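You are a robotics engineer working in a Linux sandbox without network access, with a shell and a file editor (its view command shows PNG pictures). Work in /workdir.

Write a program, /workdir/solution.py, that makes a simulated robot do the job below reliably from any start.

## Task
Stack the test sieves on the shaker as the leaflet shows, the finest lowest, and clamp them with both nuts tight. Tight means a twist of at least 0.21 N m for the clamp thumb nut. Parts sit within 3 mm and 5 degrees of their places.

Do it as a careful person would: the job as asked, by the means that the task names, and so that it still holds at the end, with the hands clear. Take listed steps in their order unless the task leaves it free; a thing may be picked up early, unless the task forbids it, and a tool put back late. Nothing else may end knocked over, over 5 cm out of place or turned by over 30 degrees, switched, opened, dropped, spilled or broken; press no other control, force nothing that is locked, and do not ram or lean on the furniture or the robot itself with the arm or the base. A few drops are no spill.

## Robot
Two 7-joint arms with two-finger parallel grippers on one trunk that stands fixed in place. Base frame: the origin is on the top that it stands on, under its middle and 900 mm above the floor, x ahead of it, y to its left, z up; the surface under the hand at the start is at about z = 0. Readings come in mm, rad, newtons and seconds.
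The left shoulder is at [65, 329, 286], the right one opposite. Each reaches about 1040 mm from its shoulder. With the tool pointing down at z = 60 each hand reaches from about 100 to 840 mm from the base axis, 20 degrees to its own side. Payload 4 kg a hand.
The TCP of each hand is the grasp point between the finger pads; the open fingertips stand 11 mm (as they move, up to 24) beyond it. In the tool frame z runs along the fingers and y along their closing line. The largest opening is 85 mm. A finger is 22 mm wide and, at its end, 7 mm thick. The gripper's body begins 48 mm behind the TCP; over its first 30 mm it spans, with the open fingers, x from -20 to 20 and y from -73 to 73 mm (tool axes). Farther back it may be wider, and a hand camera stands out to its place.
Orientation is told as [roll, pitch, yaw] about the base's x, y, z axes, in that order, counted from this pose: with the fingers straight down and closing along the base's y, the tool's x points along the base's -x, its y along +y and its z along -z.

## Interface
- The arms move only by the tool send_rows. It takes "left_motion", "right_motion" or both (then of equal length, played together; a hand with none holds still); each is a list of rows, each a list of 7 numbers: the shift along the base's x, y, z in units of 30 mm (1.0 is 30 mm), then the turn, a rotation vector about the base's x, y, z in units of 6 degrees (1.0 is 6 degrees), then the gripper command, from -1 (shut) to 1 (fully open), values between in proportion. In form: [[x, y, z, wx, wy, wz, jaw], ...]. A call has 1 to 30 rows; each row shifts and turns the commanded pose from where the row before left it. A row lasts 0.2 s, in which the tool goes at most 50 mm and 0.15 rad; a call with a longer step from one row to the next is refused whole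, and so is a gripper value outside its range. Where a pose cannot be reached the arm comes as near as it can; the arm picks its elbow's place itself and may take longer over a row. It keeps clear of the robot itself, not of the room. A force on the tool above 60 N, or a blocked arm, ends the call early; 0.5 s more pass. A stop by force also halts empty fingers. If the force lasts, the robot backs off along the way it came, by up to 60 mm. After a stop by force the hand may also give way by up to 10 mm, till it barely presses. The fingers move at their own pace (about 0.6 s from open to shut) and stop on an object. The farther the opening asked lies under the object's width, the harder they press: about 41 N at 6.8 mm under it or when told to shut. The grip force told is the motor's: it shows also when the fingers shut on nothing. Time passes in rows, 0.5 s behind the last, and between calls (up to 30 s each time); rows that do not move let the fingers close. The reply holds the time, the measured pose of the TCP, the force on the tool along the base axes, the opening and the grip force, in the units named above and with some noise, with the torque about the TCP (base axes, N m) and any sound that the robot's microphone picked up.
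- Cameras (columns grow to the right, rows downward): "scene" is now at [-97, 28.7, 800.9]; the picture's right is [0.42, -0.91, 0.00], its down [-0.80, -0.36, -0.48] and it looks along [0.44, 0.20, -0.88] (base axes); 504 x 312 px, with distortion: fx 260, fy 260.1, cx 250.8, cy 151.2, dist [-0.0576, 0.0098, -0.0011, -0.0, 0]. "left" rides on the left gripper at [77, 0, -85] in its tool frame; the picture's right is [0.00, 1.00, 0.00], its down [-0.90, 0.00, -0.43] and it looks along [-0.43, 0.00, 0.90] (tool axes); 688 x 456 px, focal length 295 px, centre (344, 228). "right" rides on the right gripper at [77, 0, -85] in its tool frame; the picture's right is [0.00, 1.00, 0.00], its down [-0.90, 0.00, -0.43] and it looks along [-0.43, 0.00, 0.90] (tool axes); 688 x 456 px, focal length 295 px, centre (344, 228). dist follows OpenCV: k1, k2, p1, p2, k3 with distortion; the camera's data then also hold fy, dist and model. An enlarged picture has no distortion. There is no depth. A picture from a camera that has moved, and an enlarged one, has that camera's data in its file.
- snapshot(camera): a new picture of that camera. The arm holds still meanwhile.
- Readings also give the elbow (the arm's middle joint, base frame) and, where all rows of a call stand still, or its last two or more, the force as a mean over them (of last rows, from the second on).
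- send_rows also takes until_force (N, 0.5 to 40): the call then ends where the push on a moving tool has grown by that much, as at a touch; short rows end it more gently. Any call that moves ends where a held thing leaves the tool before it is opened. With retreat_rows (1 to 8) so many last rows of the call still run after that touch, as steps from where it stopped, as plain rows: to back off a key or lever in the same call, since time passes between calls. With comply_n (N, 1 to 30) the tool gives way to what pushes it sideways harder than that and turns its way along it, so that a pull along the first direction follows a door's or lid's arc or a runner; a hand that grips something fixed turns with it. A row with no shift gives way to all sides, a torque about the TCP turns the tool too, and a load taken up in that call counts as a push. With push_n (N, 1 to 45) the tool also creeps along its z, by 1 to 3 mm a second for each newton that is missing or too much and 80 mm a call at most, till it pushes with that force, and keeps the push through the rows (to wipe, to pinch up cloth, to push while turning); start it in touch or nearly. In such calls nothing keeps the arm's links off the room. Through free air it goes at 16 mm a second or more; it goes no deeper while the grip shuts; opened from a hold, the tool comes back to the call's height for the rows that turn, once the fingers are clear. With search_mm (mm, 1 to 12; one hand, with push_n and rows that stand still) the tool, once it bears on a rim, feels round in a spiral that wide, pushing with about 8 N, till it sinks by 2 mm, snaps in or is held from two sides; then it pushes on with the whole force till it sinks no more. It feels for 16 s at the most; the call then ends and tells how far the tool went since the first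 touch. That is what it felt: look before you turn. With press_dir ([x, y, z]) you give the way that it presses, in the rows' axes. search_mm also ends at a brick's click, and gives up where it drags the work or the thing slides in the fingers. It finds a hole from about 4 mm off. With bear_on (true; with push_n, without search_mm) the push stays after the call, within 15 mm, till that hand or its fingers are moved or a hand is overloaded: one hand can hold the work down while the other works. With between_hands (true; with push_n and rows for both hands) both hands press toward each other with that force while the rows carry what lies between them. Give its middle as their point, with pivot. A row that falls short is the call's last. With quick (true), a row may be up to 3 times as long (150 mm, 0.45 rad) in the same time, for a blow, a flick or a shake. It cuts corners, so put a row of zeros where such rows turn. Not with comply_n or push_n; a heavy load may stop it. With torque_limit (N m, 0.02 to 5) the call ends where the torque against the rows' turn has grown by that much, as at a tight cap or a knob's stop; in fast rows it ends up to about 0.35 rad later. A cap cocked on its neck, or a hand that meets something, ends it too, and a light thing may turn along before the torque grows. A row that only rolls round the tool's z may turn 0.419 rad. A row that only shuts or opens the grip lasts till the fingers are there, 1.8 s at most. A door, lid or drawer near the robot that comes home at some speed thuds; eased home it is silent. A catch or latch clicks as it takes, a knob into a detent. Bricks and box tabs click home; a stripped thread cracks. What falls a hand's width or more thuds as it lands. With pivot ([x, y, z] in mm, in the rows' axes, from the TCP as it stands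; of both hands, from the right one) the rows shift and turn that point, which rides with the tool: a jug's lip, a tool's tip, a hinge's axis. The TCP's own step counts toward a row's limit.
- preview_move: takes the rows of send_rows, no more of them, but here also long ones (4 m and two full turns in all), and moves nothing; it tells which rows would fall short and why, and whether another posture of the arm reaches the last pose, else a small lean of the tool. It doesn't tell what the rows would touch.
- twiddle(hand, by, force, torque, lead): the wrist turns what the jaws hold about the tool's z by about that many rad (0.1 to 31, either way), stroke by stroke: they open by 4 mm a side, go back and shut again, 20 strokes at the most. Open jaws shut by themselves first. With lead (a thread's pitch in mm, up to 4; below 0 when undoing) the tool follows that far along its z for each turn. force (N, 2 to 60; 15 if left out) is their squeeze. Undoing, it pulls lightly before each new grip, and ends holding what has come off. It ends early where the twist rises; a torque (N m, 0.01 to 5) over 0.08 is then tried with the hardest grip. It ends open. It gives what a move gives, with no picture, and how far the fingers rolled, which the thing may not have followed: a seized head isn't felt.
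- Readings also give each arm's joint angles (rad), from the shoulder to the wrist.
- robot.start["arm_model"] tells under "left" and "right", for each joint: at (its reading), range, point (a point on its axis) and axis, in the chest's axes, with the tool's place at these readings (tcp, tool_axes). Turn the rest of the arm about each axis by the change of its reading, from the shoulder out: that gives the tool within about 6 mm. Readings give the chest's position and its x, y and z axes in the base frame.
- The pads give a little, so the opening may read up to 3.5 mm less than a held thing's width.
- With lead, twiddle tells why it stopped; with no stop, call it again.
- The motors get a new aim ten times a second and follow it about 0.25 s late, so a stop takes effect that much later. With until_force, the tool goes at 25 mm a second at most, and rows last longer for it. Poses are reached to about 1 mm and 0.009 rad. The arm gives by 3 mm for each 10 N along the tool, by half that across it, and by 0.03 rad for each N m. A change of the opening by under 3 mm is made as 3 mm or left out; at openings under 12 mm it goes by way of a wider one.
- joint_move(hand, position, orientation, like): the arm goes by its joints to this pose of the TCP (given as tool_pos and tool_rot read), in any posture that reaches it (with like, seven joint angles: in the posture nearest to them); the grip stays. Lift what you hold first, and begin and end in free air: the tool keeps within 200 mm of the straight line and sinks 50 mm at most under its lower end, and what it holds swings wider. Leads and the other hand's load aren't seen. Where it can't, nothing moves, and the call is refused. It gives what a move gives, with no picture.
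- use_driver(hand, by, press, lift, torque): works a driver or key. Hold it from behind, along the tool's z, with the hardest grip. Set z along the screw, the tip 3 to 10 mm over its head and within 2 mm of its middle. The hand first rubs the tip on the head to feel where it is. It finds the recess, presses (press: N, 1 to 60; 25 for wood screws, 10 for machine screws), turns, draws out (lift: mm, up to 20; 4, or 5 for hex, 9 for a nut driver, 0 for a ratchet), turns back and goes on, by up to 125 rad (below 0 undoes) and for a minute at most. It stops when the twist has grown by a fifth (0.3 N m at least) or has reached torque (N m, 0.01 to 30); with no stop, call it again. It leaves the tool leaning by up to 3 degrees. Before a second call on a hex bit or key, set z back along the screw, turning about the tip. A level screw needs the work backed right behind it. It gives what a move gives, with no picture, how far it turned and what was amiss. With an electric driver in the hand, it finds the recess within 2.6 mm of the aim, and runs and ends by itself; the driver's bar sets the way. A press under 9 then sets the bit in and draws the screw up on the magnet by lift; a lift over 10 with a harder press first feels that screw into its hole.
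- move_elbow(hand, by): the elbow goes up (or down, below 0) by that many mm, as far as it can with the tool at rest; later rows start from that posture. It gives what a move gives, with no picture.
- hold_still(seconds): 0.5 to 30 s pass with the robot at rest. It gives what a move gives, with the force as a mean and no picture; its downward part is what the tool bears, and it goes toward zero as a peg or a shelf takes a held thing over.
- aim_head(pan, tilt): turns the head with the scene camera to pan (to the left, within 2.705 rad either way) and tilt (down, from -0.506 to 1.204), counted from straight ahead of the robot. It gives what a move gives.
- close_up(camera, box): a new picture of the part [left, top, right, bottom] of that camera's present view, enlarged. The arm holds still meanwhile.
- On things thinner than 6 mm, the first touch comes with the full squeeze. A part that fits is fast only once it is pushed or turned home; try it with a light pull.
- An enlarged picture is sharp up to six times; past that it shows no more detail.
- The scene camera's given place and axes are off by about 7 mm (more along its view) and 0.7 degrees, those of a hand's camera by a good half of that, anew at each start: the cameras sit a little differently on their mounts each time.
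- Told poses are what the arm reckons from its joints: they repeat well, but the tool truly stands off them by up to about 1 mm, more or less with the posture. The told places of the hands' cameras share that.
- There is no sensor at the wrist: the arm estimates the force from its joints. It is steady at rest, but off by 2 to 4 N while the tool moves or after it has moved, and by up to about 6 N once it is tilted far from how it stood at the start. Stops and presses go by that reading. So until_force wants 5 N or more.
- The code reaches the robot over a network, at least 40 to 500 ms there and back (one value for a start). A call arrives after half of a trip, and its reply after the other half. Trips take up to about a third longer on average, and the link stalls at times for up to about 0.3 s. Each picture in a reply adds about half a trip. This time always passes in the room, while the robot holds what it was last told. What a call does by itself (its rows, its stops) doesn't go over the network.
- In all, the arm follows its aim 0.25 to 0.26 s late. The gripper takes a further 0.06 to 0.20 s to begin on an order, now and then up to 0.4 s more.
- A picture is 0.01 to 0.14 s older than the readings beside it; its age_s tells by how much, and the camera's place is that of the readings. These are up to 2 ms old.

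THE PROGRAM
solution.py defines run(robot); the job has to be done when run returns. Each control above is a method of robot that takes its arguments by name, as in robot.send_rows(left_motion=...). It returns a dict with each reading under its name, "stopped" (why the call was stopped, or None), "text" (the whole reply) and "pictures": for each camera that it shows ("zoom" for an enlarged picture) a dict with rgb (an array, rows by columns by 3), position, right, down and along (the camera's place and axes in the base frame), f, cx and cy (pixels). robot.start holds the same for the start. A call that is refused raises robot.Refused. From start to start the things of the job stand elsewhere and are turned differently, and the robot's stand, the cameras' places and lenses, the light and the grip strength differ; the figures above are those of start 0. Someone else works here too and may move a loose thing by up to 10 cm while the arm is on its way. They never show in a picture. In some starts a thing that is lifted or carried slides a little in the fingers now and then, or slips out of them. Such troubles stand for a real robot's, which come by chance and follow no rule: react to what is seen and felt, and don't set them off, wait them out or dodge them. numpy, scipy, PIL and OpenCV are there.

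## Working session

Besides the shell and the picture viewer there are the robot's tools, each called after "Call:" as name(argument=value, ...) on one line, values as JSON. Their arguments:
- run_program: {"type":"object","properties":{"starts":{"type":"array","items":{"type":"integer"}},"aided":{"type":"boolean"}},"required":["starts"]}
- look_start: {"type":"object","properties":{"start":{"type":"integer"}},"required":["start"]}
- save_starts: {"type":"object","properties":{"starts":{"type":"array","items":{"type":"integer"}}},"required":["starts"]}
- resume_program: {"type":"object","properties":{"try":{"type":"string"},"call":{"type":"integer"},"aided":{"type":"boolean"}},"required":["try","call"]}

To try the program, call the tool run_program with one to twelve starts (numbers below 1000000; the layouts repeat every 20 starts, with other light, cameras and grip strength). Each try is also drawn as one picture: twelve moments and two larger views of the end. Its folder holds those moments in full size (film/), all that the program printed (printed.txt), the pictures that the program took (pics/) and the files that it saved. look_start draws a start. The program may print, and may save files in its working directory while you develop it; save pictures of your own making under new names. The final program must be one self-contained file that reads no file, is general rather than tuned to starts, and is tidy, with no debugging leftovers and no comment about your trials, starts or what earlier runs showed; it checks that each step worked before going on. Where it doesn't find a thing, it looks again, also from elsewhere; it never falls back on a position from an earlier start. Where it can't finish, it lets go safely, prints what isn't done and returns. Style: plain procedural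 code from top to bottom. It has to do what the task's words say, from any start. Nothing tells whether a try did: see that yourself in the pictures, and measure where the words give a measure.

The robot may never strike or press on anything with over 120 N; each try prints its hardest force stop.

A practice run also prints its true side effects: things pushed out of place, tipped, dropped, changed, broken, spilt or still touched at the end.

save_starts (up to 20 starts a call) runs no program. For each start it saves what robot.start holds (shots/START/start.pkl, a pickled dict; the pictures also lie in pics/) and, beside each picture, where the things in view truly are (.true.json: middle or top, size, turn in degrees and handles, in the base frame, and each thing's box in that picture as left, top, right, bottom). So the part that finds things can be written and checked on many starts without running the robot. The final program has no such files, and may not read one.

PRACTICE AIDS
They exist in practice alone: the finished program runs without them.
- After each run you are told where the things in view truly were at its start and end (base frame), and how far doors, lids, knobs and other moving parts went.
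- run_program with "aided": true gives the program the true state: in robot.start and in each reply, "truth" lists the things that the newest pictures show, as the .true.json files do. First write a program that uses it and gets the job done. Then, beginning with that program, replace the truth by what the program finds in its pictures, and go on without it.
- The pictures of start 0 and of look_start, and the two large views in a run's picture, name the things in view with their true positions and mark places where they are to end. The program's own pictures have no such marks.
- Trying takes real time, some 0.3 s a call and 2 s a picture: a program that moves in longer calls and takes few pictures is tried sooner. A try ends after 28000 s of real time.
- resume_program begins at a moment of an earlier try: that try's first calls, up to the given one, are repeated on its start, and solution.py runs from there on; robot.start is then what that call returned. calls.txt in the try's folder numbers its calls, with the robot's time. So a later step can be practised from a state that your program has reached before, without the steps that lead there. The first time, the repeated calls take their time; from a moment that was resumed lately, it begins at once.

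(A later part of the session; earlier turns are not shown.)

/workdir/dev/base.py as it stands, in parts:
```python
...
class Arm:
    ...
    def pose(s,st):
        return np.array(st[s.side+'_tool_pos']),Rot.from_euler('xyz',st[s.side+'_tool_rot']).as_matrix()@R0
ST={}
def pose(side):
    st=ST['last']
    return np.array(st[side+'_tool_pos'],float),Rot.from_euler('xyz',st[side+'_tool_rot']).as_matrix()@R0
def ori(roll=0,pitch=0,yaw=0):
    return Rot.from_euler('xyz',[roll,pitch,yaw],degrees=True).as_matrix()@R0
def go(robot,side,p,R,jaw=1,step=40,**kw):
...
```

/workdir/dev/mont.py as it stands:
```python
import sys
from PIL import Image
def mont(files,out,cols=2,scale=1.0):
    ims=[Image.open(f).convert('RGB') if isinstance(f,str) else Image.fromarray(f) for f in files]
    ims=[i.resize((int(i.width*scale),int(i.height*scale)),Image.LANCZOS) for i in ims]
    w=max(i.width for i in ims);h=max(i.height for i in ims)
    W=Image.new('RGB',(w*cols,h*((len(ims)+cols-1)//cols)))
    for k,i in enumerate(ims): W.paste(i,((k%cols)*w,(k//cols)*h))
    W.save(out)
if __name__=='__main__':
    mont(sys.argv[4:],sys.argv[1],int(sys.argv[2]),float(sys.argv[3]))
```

Call:
run_program(starts=[2], aided=true)

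```text
start 2: the program ran to its end; ended at 61 s after 41 calls; force stops 0; side effects: sieve mesh800 is still touched; picture: runs/004_start2/film.png
truly, at the start (base frame, mm): sieve shaker middle [350.0, 80.0, 123.0], turned -90.0 degrees; catch pan middle [363.0, -66.0, 25.0], turned -75.0 degrees; test sieve middle [439.0, 252.0, 25.0], turned -55.0 degrees; test sieve middle [211.0, -57.0, 25.0], turned 17.0 degrees; test sieve middle [303.0, 340.0, 25.0], turned 97.0 degrees; test sieve middle [452.0, -39.0, 25.0], turned 32.0 degrees; test sieve middle [323.0, 230.0, 25.0], turned -10.0 degrees; test sieve middle [327.0, -223.0, 25.0], turned -167.0 degrees; sieve lid middle [440.0, 349.0, 24.0], turned -108.0 degrees; clamp bar middle [250.0, 80.0, 25.0], turned -90.0 degrees; clamp thumb nut middle [235.0, 238.0, 20.0], turned -32.0 degrees; clamp thumb nut middle [235.0, -195.0, 20.0], turned -90.0 degrees; print key middle [593.0, -60.0, 79.0], slid to -0.0 (shut 0.0, open 3.0); label printer cover middle [661.0, -20.0, 91.0], turned to -0.0 degrees (shut 0.0, open 95.0); sieve stack leaflet middle [636.0, 309.0, 133.0], turned -83.0 degrees; roasted bean jar middle [410.0, 450.0, 50.0], turned -90.0 degrees
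truly, at the end (base frame, mm): sieve shaker middle [350.0, 80.0, 123.0], turned -90.0 degrees; catch pan middle [363.0, -65.0, 25.0], turned -76.0 degrees; test sieve middle [439.0, 252.0, 25.0], turned -55.0 degrees; test sieve middle [211.0, -57.0, 25.0], turned 17.0 degrees; test sieve middle [303.0, 340.0, 25.0], turned 97.0 degrees; test sieve middle [363.0, -40.0, 404.0], turned 142.0 degrees; test sieve middle [323.0, 230.0, 25.0], turned -10.0 degrees; test sieve middle [327.0, -223.0, 25.0], turned -167.0 degrees; sieve lid middle [440.0, 349.0, 24.0], turned -108.0 degrees; clamp bar middle [250.0, 80.0, 25.0], turned -90.0 degrees; clamp thumb nut middle [235.0, 238.0, 20.0], turned -32.0 degrees; clamp thumb nut middle [235.0, -195.0, 20.0], turned -90.0 degrees; print key middle [593.0, -60.0, 79.0], slid to -0.0 (shut 0.0, open 3.0); sieve board middle [335.0, 80.0, 10.0], turned -90.0 degrees; label printer cover middle [661.0, -20.0, 91.0], turned to -0.0 degrees (shut 0.0, open 95.0)
truly, parts that move: print key slides from 0 (shut) to 3 (open) mm: -0 at the start, -0 to -0 on the way, -0 at the end; label printer cover turns from 0 (shut) to 95 (open) degrees: -0 at the start, -0 to -0 on the way, -0 at the end; sealer jaw turns from -24 (shut) to 0 (open) degrees: -24 at the start, -24 to -24 on the way, -24 at the end
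 363 -120  330] -> [362.9, -119.9, 328.9] [0.004, 0.0, 0.003] [-2.0, 1.7, -1.0] 57.1 None [] 36.5 5.9
right go [363 -66 130] -> [362.5, -66.2, 129.6] [0.002, -0.002, 0.007] [-2.1, 0.6, -0.1] 57.1 None [] 38.6 3.12
right go [363.  -66.   42.5] -> [362.6, -65.2, 42.7] [-0.005, 0.002, -0.002] [-0.2, 0.0, -1.7] 57.1 None [] 40.2 2.59
right go [363 -66 130] -> [363.8, -67.0, 130.7] [0.0, -0.002, -0.005] [-0.8, 1.4, -0.1] 85.3 None [] 43.4 1.23
right go [452 -39 130] -> [452.1, -38.4, 129.0] [-0.002, 0.004, 0.005] [-1.0, 1.5, -1.1] 85.3 None [] 44.8 1.15
right go [452 -39  42] -> [451.3, -38.5, 42.0] [-0.002, 0.0, 0.005] [-1.5, 1.0, -0.5] 85.3 None [] 46.2 1.43
time: 48.2
left_tool_pos: [362.9, 200.8, 438.8]
left_tool_rot: [-0.007, -1.129, -1.56]
left_contact_force: [-1.4, 2.5, -1.2]
left_mean force: [-1.34, 2.44, -1.18]
left_torque: [-0.44, -0.06, 0.2]
left_opening: 85.3
left_gripper_force: 0.1
left_joint angles: [2.466, -1.593, 0.244, 1.885, 0.918, 1.644, 3.058]
left_elbow: [392.0, 588.9, 277.8]
right_tool_pos: [451.2, -38.9, 42.8]
right_tool_rot: [0.005, -0.003, -0.004]
right_contact_force: [-1.7, 1.6, -1.1]
right_mean force: [-1.58, 1.48, -0.64]
right_torque: [-0.32, -0.21, 0.04]
right_opening: 57.1
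right_gripper_force: 33.4
right_joint angles: [0.016, 1.141, -1.192, 1.679, 1.154, 1.176, 1.611]
right_elbow: [440.1, -333.1, 465.8]
right joints allow a turn about the tool's z of: [6.283, -1.571]
chest position: [0.0, 0.1, 285.6]
chest axes: [[1.0, 0.0, 0.0], [0.0, 1.0, 0.0], [0.0, 0.0, 1.0]]
head pan, tilt: [-0.126, 1.094]
right go [452 -39 130] -> [452.0, -38.8, 130.4] [-0.002, -0.005, -0.002] [-0.9, 0.8, -1.9] 57.1 None [] 49.8 3.06
SNAP right dict_keys(['stopped', 'text', 'taken', 'truth', 'pictures']) [362.9, 200.8, 438.8] [-0.009, -1.129, -1.56] [452.0, -38.8, 130.4] [-0.002, -0.005, -0.002] 57.1
right go [ 363 -120  330] -> [363.4, -119.9, 329.5] [-0.003, 0.009, 0.009] [-2.4, 1.2, -0.2] 56.8 None [] 52.5 3.87
right go [363 -60 415] -> [362.6, -62.5, 411.0] [0.005, -0.007, 1.506] [-2.4, 0.6, -1.2] 56.8 None [] 56.0 5.84
SNAP left dict_keys(['stopped', 'text', 'taken', 'truth', 'pictures']) [362.9, 200.8, 438.8] [-0.007, -1.129, -1.562] [362.6, -62.5, 411.0] [0.005, -0.007, 1.506] 56.8
right go [363 -60 415] -> [362.9, -59.9, 414.5] [0.0, -1.045, 1.569] [-0.8, 1.3, -2.3] 56.8 None [] 59.8 4.23
SNAP left dict_keys(['stopped', 'text', 'taken', 'truth', 'pictures']) [362.9, 200.8, 438.7] [-0.007, -1.129, -1.56] [362.9, -59.9, 414.5] [0.0, -1.045, 1.569] 56.8
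```

```bash
cd /workdir/runs/004_start2; ls pics/*.png; grep -v '^\(left_\|right_\|chest\|head\|time\|right joints\)' printed.txt | cut -c1-230 | head -32; cd pics;  python3 ../../../dev/mont.py /workdir/dev/m.png 3 1.0 $(ls *.png | grep -v '^000' | grep -v scene)
```

```text
pics/000_left.png
pics/000_right.png
pics/000_scene.png
pics/004_scene.png
pics/008_right.png
pics/011_right.png
pics/015_left.png
pics/016_zoom.png
pics/018_left.png
pics/021_left.png
pics/023_left.png
pics/024_zoom.png
pics/027_left.png
pics/028_zoom.png
pics/040_right.png
pics/045_left.png
pics/046_zoom.png
pics/048_left.png
pics/049_zoom.png
left go [400 330 420] -> [400.2, 329.9, 419.9] [0.0, -0.002, 0.002] [0.8, 0.3, -0.2] 85.3 None [] 1.1 0.94
right go [ 363 -100  330] -> [362.3, -100.4, 329.8] [0.0, -0.004, 0.0] [-1.1, 0.9, 0.3] 85.3 None [] 2.5 1.18
right go [363 -66 130] -> [362.6, -65.7, 129.7] [-0.002, 0.002, 0.002] [-1.6, 0.2, -0.8] 85.3 None [] 4.8 1.84
SNAP scene dict_keys(['stopped', 'text', 'taken', 'truth', 'pictures']) [400.0, 329.5, 420.0] [0.002, 0.0, 0.0] [362.6, -65.7, 129.7] [-0.002, 0.002, 0.002] 85.3
[{'name': 'sieve shaker', 'centre': [350.0, 80.0, 123.0], 'size': [160.0, 100.0, 223.0], 'yaw': -90.0, 'tilt': 0, 'foot_top_z': [12.0, 235.0]}, {'name': 'catch pan', 'centre': [363.0, -66.0, 25.0], 'size': [58.0, 58.0, 26.0], 'yaw
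right go [363. -66. 130.] -> [363.9, -66.2, 130.3] [0.0, 0.0, 0.0] [-1.3, 0.3, -0.9] 85.3 None [] 6.3 0.98
right go [363. -66.  42.] -> [363.1, -66.2, 42.0] [0.0, 0.002, 0.0] [-1.6, 0.2, 1.4] 85.3 None [] 7.9 1.34
SNAP right dict_keys(['stopped', 'text', 'taken', 'truth', 'pictures']) [400.0, 329.5, 420.0] [0.002, 0.0, 0.0] [363.0, -66.0, 42.5] [0.0, 0.0, -0.002] 57.1
right go [363. -66. 130.] -> [362.7, -66.8, 129.9] [0.0, 0.0, -0.002] [-1.6, 0.8, -1.2] 57.1 None [] 11.8 3.09
SNAP right dict_keys(['stopped', 'text', 'taken', 'truth', 'pictures']) [400.0, 329.5, 420.0] [0.0, 0.0, 0.0] [362.7, -66.8, 129.9] [0.0, 0.0, -0.002] 57.1
right go [ 363 -120  330] -> [363.3, -119.7, 330.4] [0.0, 0.0, -0.002] [-1.5, 1.1, -0.7] 57.1 None [] 14.4 3.17
left go [363 200 440] -> [362.9, 200.6, 438.8] [-0.003, -1.129, -1.567] [-1.3, 2.5, -1.2] 85.3 None [] 18.3 5.47
SNAP left dict_keys(['stopped', 'text', 'taken', 'truth', 'pictures']) [362.9, 200.6, 438.8] [-0.003, -1.129, -1.567] [363.6, -119.5, 330.2] [0.0, 0.0, -0.002] 57.1
right go [ 363 -120  330] -> [363.7, -119.6, 330.6] [-0.002, 0.002, 1.567] [-1.3, 0.8, -1.3] 57.1 None [] 22.9 5.72
SNAP left dict_keys(['stopped', 'text', 'taken', 'truth', 'pictures']) [362.9, 200.7, 438.8] [-0.007, -1.129, -1.562] [363.7, -119.6, 330.6] [-0.002, 0.002, 1.567] 57.1
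right go [ 363 -120  330] -> [363.3, -120.0, 329.9] [0.0, 0.002, 0.792] [-0.7, 1.1, -1.0] 57.1 None [] 25.7 3.58
SNAP left dict_keys(['stopped', 'text', 'taken', 'truth', 'pictures']) [362.9, 200.8, 438.8] [-0.007, -1.129, -1.561] [363.3, -120.0, 329.9] [0.0, 0.002, 0.792] 57.1
right go [363 -60 415] -> [361.7, -63.9, 408.2] [0.002, -0.004, 1.512] [-1.2, -0.4, -2.8] 57.1 None [] 28.2 3.03
SNAP left dict_keys(['stopped', 'text', 'taken', 'truth', 'pictures']) [362.9, 200.8, 438.9] [-0.007, -1.129, -1.562] [361.7, -63.9, 408.2] [0.002, -0.004, 1.512] 57.1
right go [363 -60 415] -> [363.0, -60.6, 416.2] [0.009, -1.045, 1.559] [-2.0, 1.0, -2.6] 57.1 None [] 31.8 4.67
SNAP left dict_keys(['stopped', 'text', 'taken', 'truth', 'pictures']) [362.9, 200.8, 438.7] [-0.007, -1.129, -1.561] [363.0, -60.6, 416.2] [0.009, -1.045, 1.559] 57.1
right go [ 363 -120  330] -> [362.9, -119.9, 328.9] [0.004, 0.0, 0.003] [-2.0, 1.7, -1.0] 57.1 None [] 36.5 5.9
right go [363 -66 130] -> [362.5, -66.2, 129.6] [0.002, -0.002, 0.007] [-2.1, 0.6, -0.1] 57.1 None [] 38.6 3.12
right go [363.  -66.   42.5] -> [362.6, -65.2, 42.7] [-0.005, 0.002, -0.002] [-0.2, 0.0, -1.7] 57.1 None [] 40.2 2.59
right go [363 -66 130] -> [363.8, -67.0, 130.7] [0.0, -0.002, -0.005] [-0.8, 1.4, -0.1] 85.3 None [] 43.4 1.23
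right go [452 -39 130] -> [452.1, -38.4, 129.0] [-0.002, 0.004, 0.005] [-1.0, 1.5, -1.1] 85.3 None [] 44.8 1.15
right go [452 -39  42] -> [451.3, -38.5, 42.0] [-0.002, 0.0, 0.005] [-1.5, 1.0, -0.5] 85.3 None [] 46.2 1.43
right go [452 -39 130] -> [452.0, -38.8, 130.4] [-0.002, -0.005, -0.002] [-0.9, 0.8, -1.9] 57.1 None [] 49.8 3.06
SNAP right dict_keys(['stopped', 'text', 'taken', 'truth', 'pictures']) [362.9, 200.8, 438.8] [-0.009, -1.129, -1.56] [452.0, -38.8, 130.4] [-0.002, -0.005, -0.002] 57.1
right go [ 363 -120  330] -> [363.4, -119.9, 329.5] [-0.003, 0.009, 0.009] [-2.4, 1.2, -0.2] 56.8 None [] 52.5 3.87
right go [363 -60 415] -> [362.6, -62.5, 411.0] [0.005, -0.007, 1.506] [-2.4, 0.6, -1.2] 56.8 None [] 56.0 5.84
SNAP left dict_keys(['stopped', 'text', 'taken', 'truth', 'pictures']) [362.9, 200.8, 438.8] [-0.007, -1.129, -1.562] [362.6, -62.5, 411.0] [0.005, -0.007, 1.506] 56.8
```

View /workdir/dev/m.png

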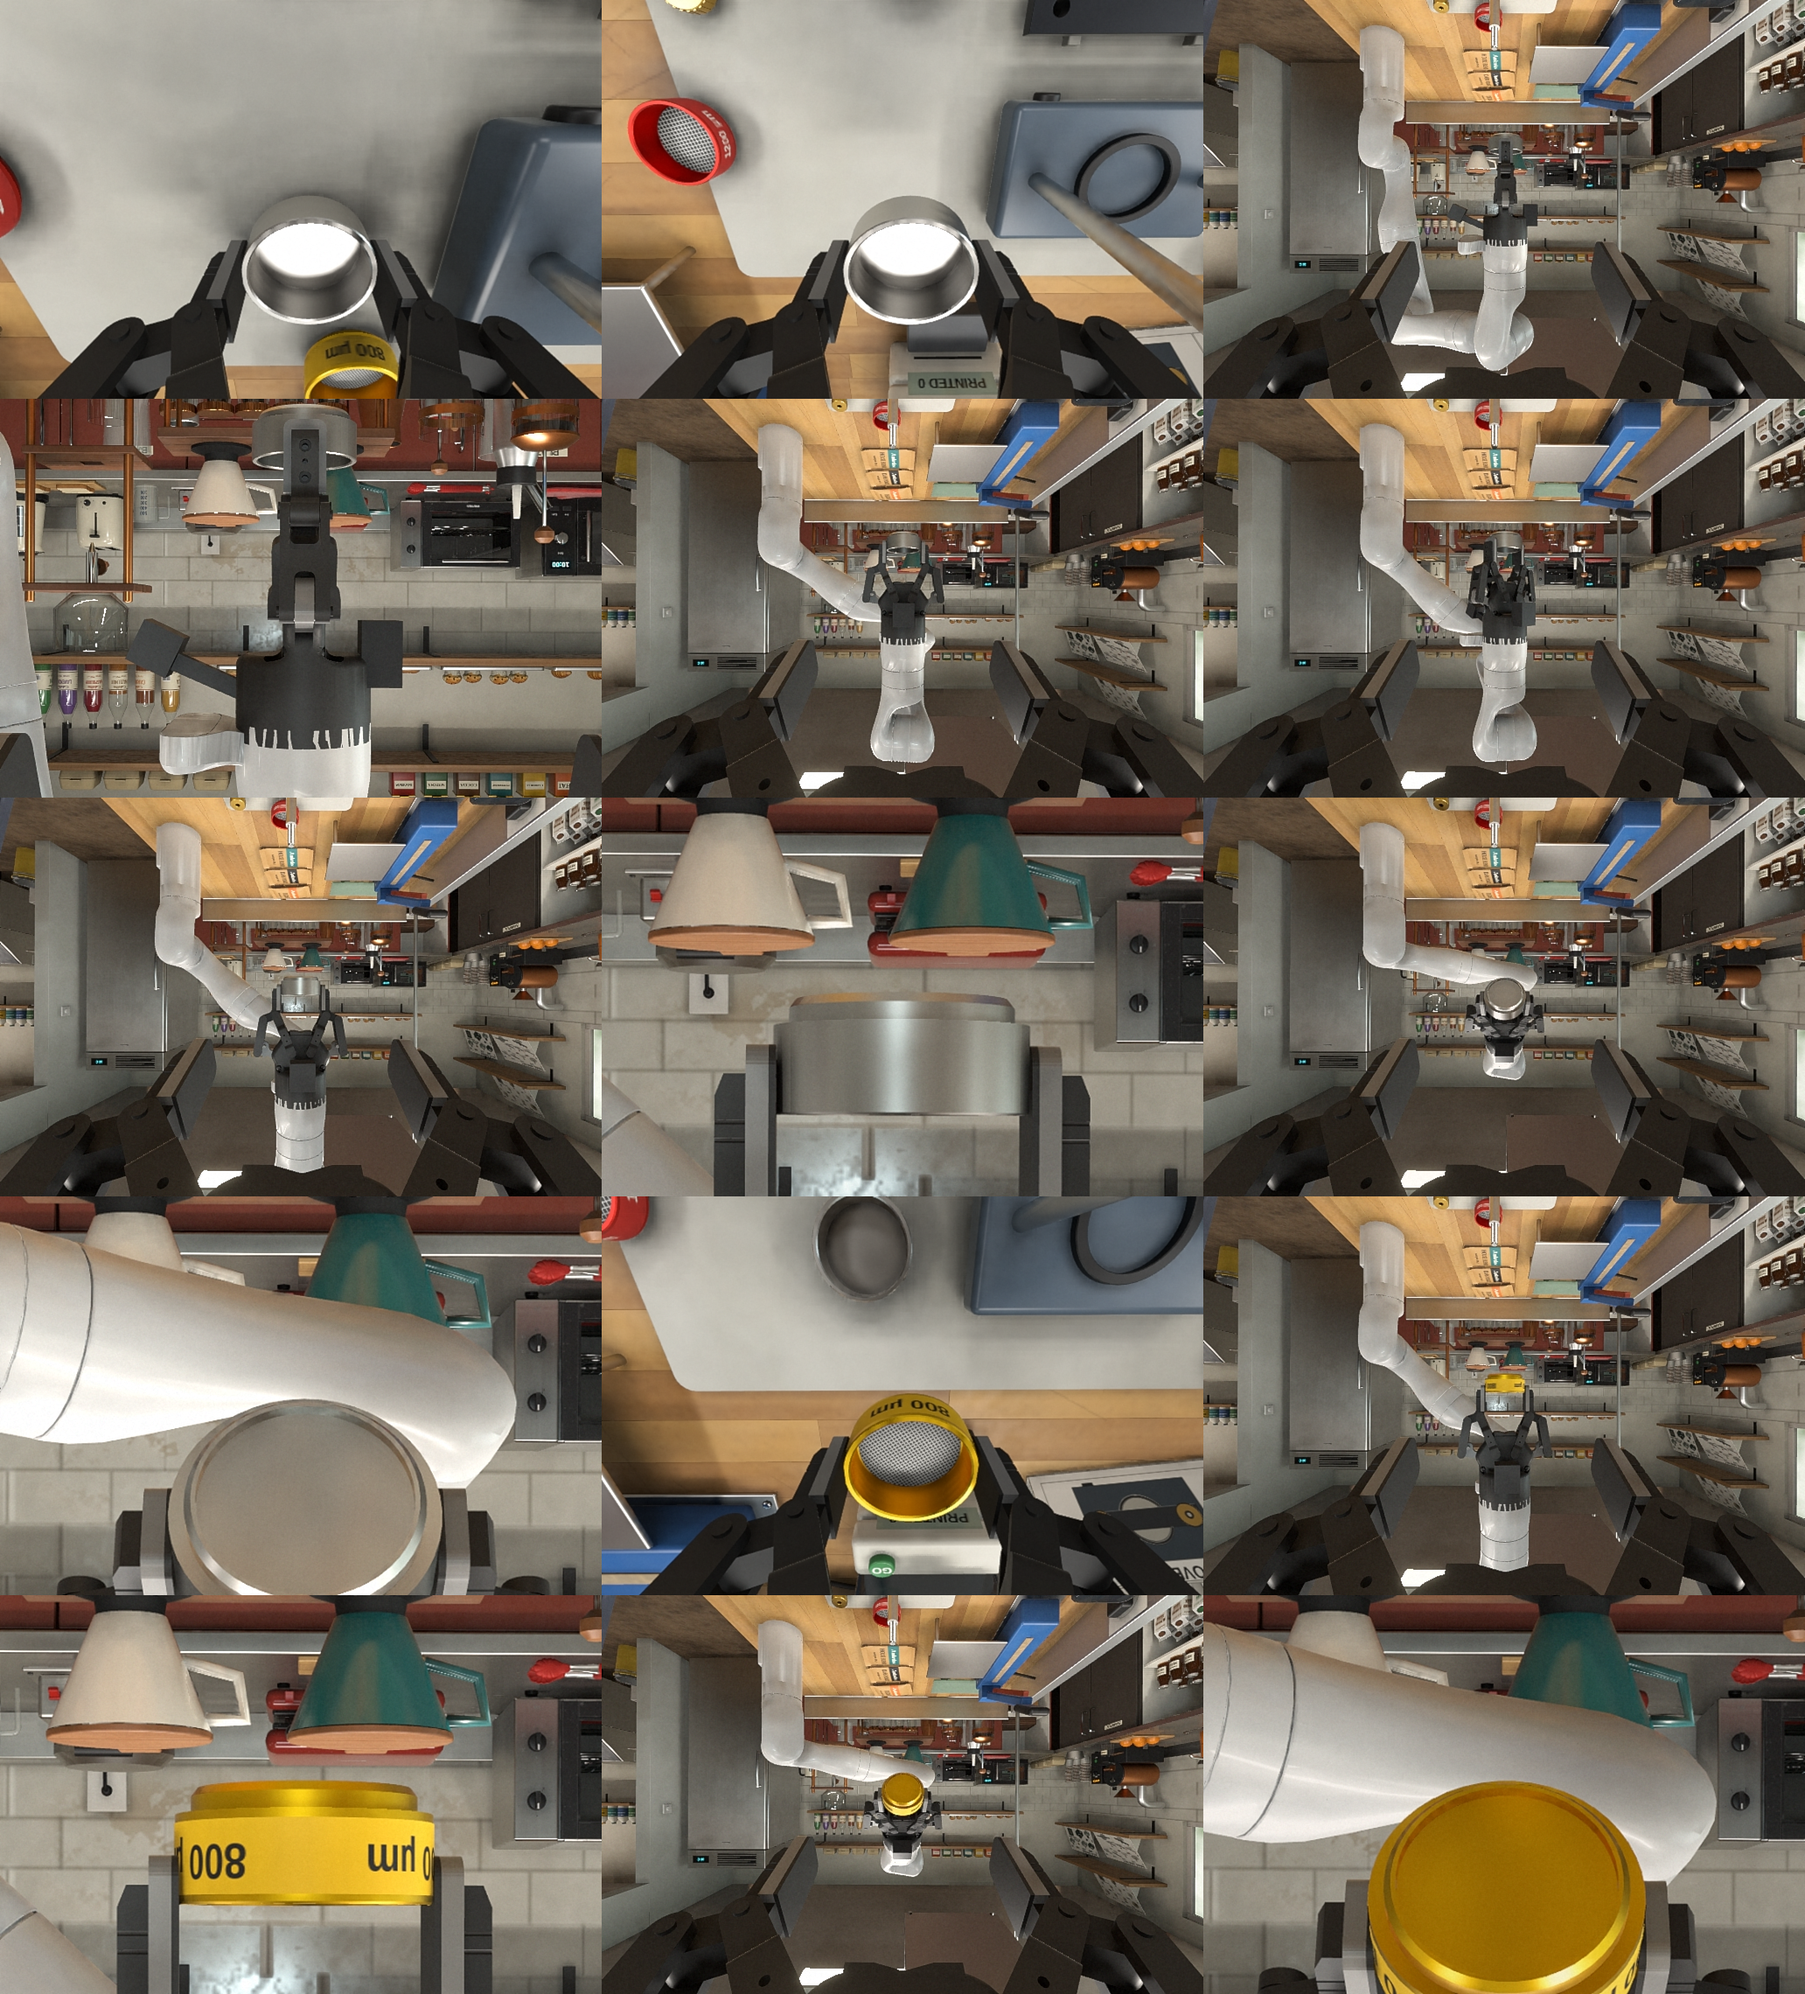

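```bash
cd /workdir; cat dev/base.py > solution.py; cat >> solution.py <<'E'
def run(robot):
    ST['last']=robot.start
    log=[]
    def snap(c,boxes=(),full=True):
        r=ST['last']
        if full:
            q=robot.snapshot(camera=c); ST['truth']=q['truth']; log.append((q,r))
        for b in boxes:
            q=robot.close_up(camera=c,box=b); log.append((q,r))
    def zoom_at(c,P,half):
        p,R=pose(c); C=p+R@[77,0,-85]; v=R.T@(np.array(P)-C)
        x=v[1]; y=v@[-.903,0,-.43]; z=v@[-.43,0,.903]
        u,w=344+295*x/z,228+295*y/z; h=295*half/z
        snap(c,[[int(u-1.5*h),int(w-h),int(u+1.5*h),int(w+h)]],False)
    def where(name,k=0):
        snap('scene'); return [t['centre'] for t in ST['truth'] if t['name']==name][k]
    def grip(side,j):
        ST['last']=robot.send_rows(**{side+'_motion':[[0,0,0,0,0,0,j]]}); print('grip',ST['last'][side+'_opening'],ST['last'][side+'_gripper_force'])
    go(robot,'left',[400,330,420],ori())
    go(robot,'right',[363,-140,330],ori())
    go(robot,'left',[363,260,440],ori(0,-64.6,-90))
    grip('right',0.6)
    go(robot,'right',[363,-140,330],ori(0,0,0),.6); zoom_at('left',[363,-140,430],120)
    go(robot,'right',[363,-140,330],ori(0,0,-90),.6); zoom_at('left',[363,-140,430],120)
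    go(robot,'right',[363,-140,330],ori(0,0,0),.6)
    go(robot,'right',[363,-140,330],ori(0,0,90),.6); zoom_at('left',[363,-140,430],120)
    go(robot,'right',[400,-60,450],ori(0,-90,90),.6); zoom_at('left',[400,-150,450],110)
    go(robot,'right',[363,-140,330],ori(0,0,0),1)
    # shaker from the side
    go(robot,'left',[420,330,330],ori(0,0,0))
    go(robot,'left',[420,300,150],ori(0,0,0))
    P=where('sieve lid')
    go(robot,'left',[P[0],P[1],150],ori(0,0,0))
    snap('left'); zoom_at('left',P,40)
    go(robot,'left',[P[0],P[1],44],ori(0,0,0))
    grip('left',-1)
    go(robot,'left',[P[0],P[1],150],ori(0,0,0),-1)
    snap('left')
    go(robot,'left',[400,250,400],ori(0,0,0),-1)
    go(robot,'right',[400,-100,420],ori(0,-64.6,90))
    zoom_at('right',[400,250,385],30)
    go(robot,'left',[P[0],P[1],150],ori(0,0,0),-1)
    go(robot,'left',[P[0],P[1],45],ori(0,0,0),-1)
    grip('left',1)
    go(robot,'left',[P[0],P[1],150],ori(0,0,0),1)
    go(robot,'left',[400,400,400],ori(0,0,0),1)
    go(robot,'right',[363,-140,330],ori(0,0,0),1)
    go(robot,'right',[235,238,330],ori(0,0,90),0.2)
    go(robot,'right',[235,238,150],ori(0,0,90),0.2)
    P=where('clamp thumb nut')
    go(robot,'right',[P[0],P[1],150],ori(0,0,90),0.2)
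    snap('right')
    go(robot,'right',[P[0],P[1],40],ori(0,0,90),0.2)
    grip('right',-1)
    go(robot,'right',[P[0],P[1],150],ori(0,0,90),-1)
    snap('right')
    go(robot,'right',[P[0],P[1],330],ori(0,0,90),-1)
    go(robot,'right',[400,-40,440],ori(0,0,90),-1)
    go(robot,'left',[400,200,440],ori(0,-64.6,-90))
    zoom_at('left',pose('right')[0]-[0,0,15],25)
    go(robot,'right',[400,-40,440],ori(0,-60,90),-1)
    p,R=pose('right')
    zoom_at('left',p+R[:,2]*15,25)
    pickle.dump(log,open('out.pkl','wb'))
E
```

```text
(no output)
```

Call:
run_program(starts=[2], aided=true)

```text
start 2: the program ran to its end; ended at 89 s after 48 calls; force stops 1, the hardest at 60 N; side effects: sieve nut1 is still touched; picture: runs/005_start2/film.png
truly, at the start (base frame, mm): sieve shaker middle [350.0, 80.0, 123.0], turned -90.0 degrees; catch pan middle [363.0, -66.0, 25.0], turned -75.0 degrees; test sieve middle [439.0, 252.0, 25.0], turned -55.0 degrees; test sieve middle [211.0, -57.0, 25.0], turned 17.0 degrees; test sieve middle [303.0, 340.0, 25.0], turned 97.0 degrees; test sieve middle [452.0, -39.0, 25.0], turned 32.0 degrees; test sieve middle [323.0, 230.0, 25.0], turned -10.0 degrees; test sieve middle [327.0, -223.0, 25.0], turned -167.0 degrees; sieve lid middle [440.0, 349.0, 24.0], turned -108.0 degrees; clamp bar middle [250.0, 80.0, 25.0], turned -90.0 degrees; clamp thumb nut middle [235.0, 238.0, 20.0], turned -32.0 degrees; clamp thumb nut middle [235.0, -195.0, 20.0], turned -90.0 degrees; print key middle [593.0, -60.0, 79.0], slid to -0.0 (shut 0.0, open 3.0); label printer cover middle [661.0, -20.0, 91.0], turned to -0.0 degrees (shut 0.0, open 95.0); sieve stack leaflet middle [636.0, 309.0, 133.0], turned -83.0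 degrees; roasted bean jar middle [410.0, 450.0, 50.0], turned -90.0 degrees
truly, at the end (base frame, mm): sieve shaker middle [350.0, 80.0, 123.0], turned -90.0 degrees; catch pan middle [363.0, -66.0, 25.0], turned -75.0 degrees; test sieve middle [439.0, 252.0, 25.0], turned -55.0 degrees; test sieve middle [211.0, -57.0, 25.0], turned 17.0 degrees; test sieve middle [303.0, 340.0, 25.0], turned 97.0 degrees; test sieve middle [452.0, -39.0, 25.0], turned 32.0 degrees; test sieve middle [323.0, 230.0, 25.0], turned -10.0 degrees; test sieve middle [327.0, -223.0, 25.0], turned -167.0 degrees; sieve lid middle [440.0, 349.0, 24.0], turned -108.0 degrees; clamp bar middle [250.0, 80.0, 25.0], turned -90.0 degrees; clamp thumb nut middle [400.0, -23.0, 430.0], turned -18.0 degrees; clamp thumb nut middle [235.0, -195.0, 20.0], turned -90.0 degrees; print key middle [593.0, -60.0, 79.0], slid to -0.0 (shut 0.0, open 3.0); label printer cover middle [661.0, -20.0, 91.0], turned to -0.0 degrees (shut 0.0, open 95.0); sieve stack leaflet middle [636.0, 309.0, 133.0], turned -83.0 degrees
truly, parts that move: print key slides from 0 (shut) to 3 (open) mm: -0 at the start, -0 to -0 on the way, -0 at the end; label printer cover turns from 0 (shut) to 95 (open) degrees: -0 at the start, -0 to -0 on the way, -0 at the end; sealer jaw turns from -24 (shut) to 0 (open) degrees: -24 at the start, -24 to -24 on the way, -24 at the end
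9.5, 330.0, 330.2] [0.005, -0.002, -0.003] [0.8, -1.7, -0.3] 85.3 None [] 33.3 3.03
left go [420 300 150] -> [420.1, 299.0, 149.8] [-0.002, 0.002, -0.005] [-0.3, 0.1, 1.3] 85.3 None [] 35.2 1.37
left go [440. 349. 150.] -> [440.2, 350.7, 150.2] [-0.005, 0.002, 0.005] [0.8, -1.0, -1.1] 85.3 None [] 37.0 1.05
left go [440. 349.  44.] -> [440.0, 347.6, 65.3] [0.01, -0.003, 0.003] [0.4, 0.2, 0.9] 85.3 stopped in row 3 (left hand): the force on the tool passed its limit at 60 N (the readings are from after the stop); the commanded pose is now the measured one [] 39.6 1.39
grip 0.0 25.3
left go [440. 349. 150.] -> [437.8, 350.1, 148.9] [0.0, -0.005, 0.002] [0.1, -1.0, -2.3] 0.0 None [] 42.6 2.32
left go [400 250 400] -> [400.6, 249.3, 400.2] [-0.007, 0.002, 0.002] [1.0, -0.9, -1.3] 0.0 None [] 45.6 2.19
right go [ 400 -100  420] -> [399.5, -99.6, 420.1] [0.005, -1.133, 1.569] [-1.9, 0.2, -2.6] 85.3 None [] 49.5 3.25
left go [440. 349. 150.] -> [439.8, 349.0, 149.7] [0.002, 0.0, -0.007] [0.2, -1.0, 1.4] 0.0 None [] 52.3 2.04
left go [440. 349.  45.] -> [440.9, 349.5, 59.5] [0.009, -0.002, 0.004] [-5.1, 3.5, 37.8] 0.0 None [] 53.7 1.61
grip 85.3 0.0
left go [440. 349. 150.] -> [439.4, 348.8, 136.2] [-0.012, 0.005, -0.005] [1.7, -1.1, -1.3] 85.3 None [] 57.9 1.28
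left go [400 400 400] -> [400.1, 399.2, 400.1] [0.0, 0.002, 0.003] [1.2, -1.1, -1.8] 85.3 None [] 60.1 1.64
right go [ 363 -140  330] -> [363.7, -139.4, 330.3] [-0.003, -0.002, 0.001] [-1.1, 0.5, 0.5] 85.3 None [] 64.0 2.94
right go [235 238 330] -> [234.5, 236.5, 329.3] [0.0, 0.005, 1.572] [-1.6, 1.1, -0.4] 51.3 None [] 67.7 2.81
right go [235 238 150] -> [235.7, 237.6, 150.6] [0.0, 0.003, 1.571] [-1.7, 0.4, 1.6] 51.3 None [] 69.5 1.31
right go [235. 238. 150.] -> [234.8, 239.1, 149.7] [0.0, -0.005, 1.571] [-1.9, 0.0, 0.7] 51.3 None [] 71.2 0.93
right go [235. 238.  40.] -> [234.8, 237.5, 39.4] [0.0, 0.0, 1.571] [-1.8, 1.1, 0.6] 51.3 None [] 73.3 1.33
grip 29.9 33.7
right go [235. 238. 150.] -> [234.4, 238.0, 150.6] [0.0, 0.0, 1.571] [-0.8, 1.7, -0.5] 29.9 None [] 76.3 2.13
right go [235. 238. 330.] -> [235.4, 237.8, 330.1] [0.0, 0.0, 1.571] [-2.0, 0.2, -0.6] 29.9 None [] 78.7 2.56
right go [400 -40 440] -> [335.1, 67.2, 396.1] [0.0, 0.0, 1.571] [-1.9, 1.0, -1.0] 29.9 None [] 80.9 2.69
left go [400 200 440] -> [400.2, 199.8, 440.7] [0.005, -1.131, -1.574] [-1.7, 2.6, 0.0] 85.3 None [] 84.8 4.53
right go [400 -40 440] -> [399.5, -41.3, 439.6] [0.005, -1.052, 1.562] [-1.8, 1.0, -2.1] 29.9 None [] 88.1 3.54
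```

```bash
cd /workdir/runs/005_start2; ls pics/*.png;  cd pics;  python3 ../../../dev/mont.py /workdir/dev/m.png 3 1.0 $(ls *.png | grep -v '^000' | grep -v scene)
```

```text
pics/000_left.png
pics/000_right.png
pics/000_scene.png
pics/007_zoom.png
pics/010_zoom.png
pics/014_zoom.png
pics/016_zoom.png
pics/022_scene.png
pics/024_left.png
pics/025_zoom.png
pics/030_left.png
pics/034_zoom.png
pics/046_scene.png
pics/048_right.png
pics/053_right.png
pics/058_zoom.png
pics/060_zoom.png
```

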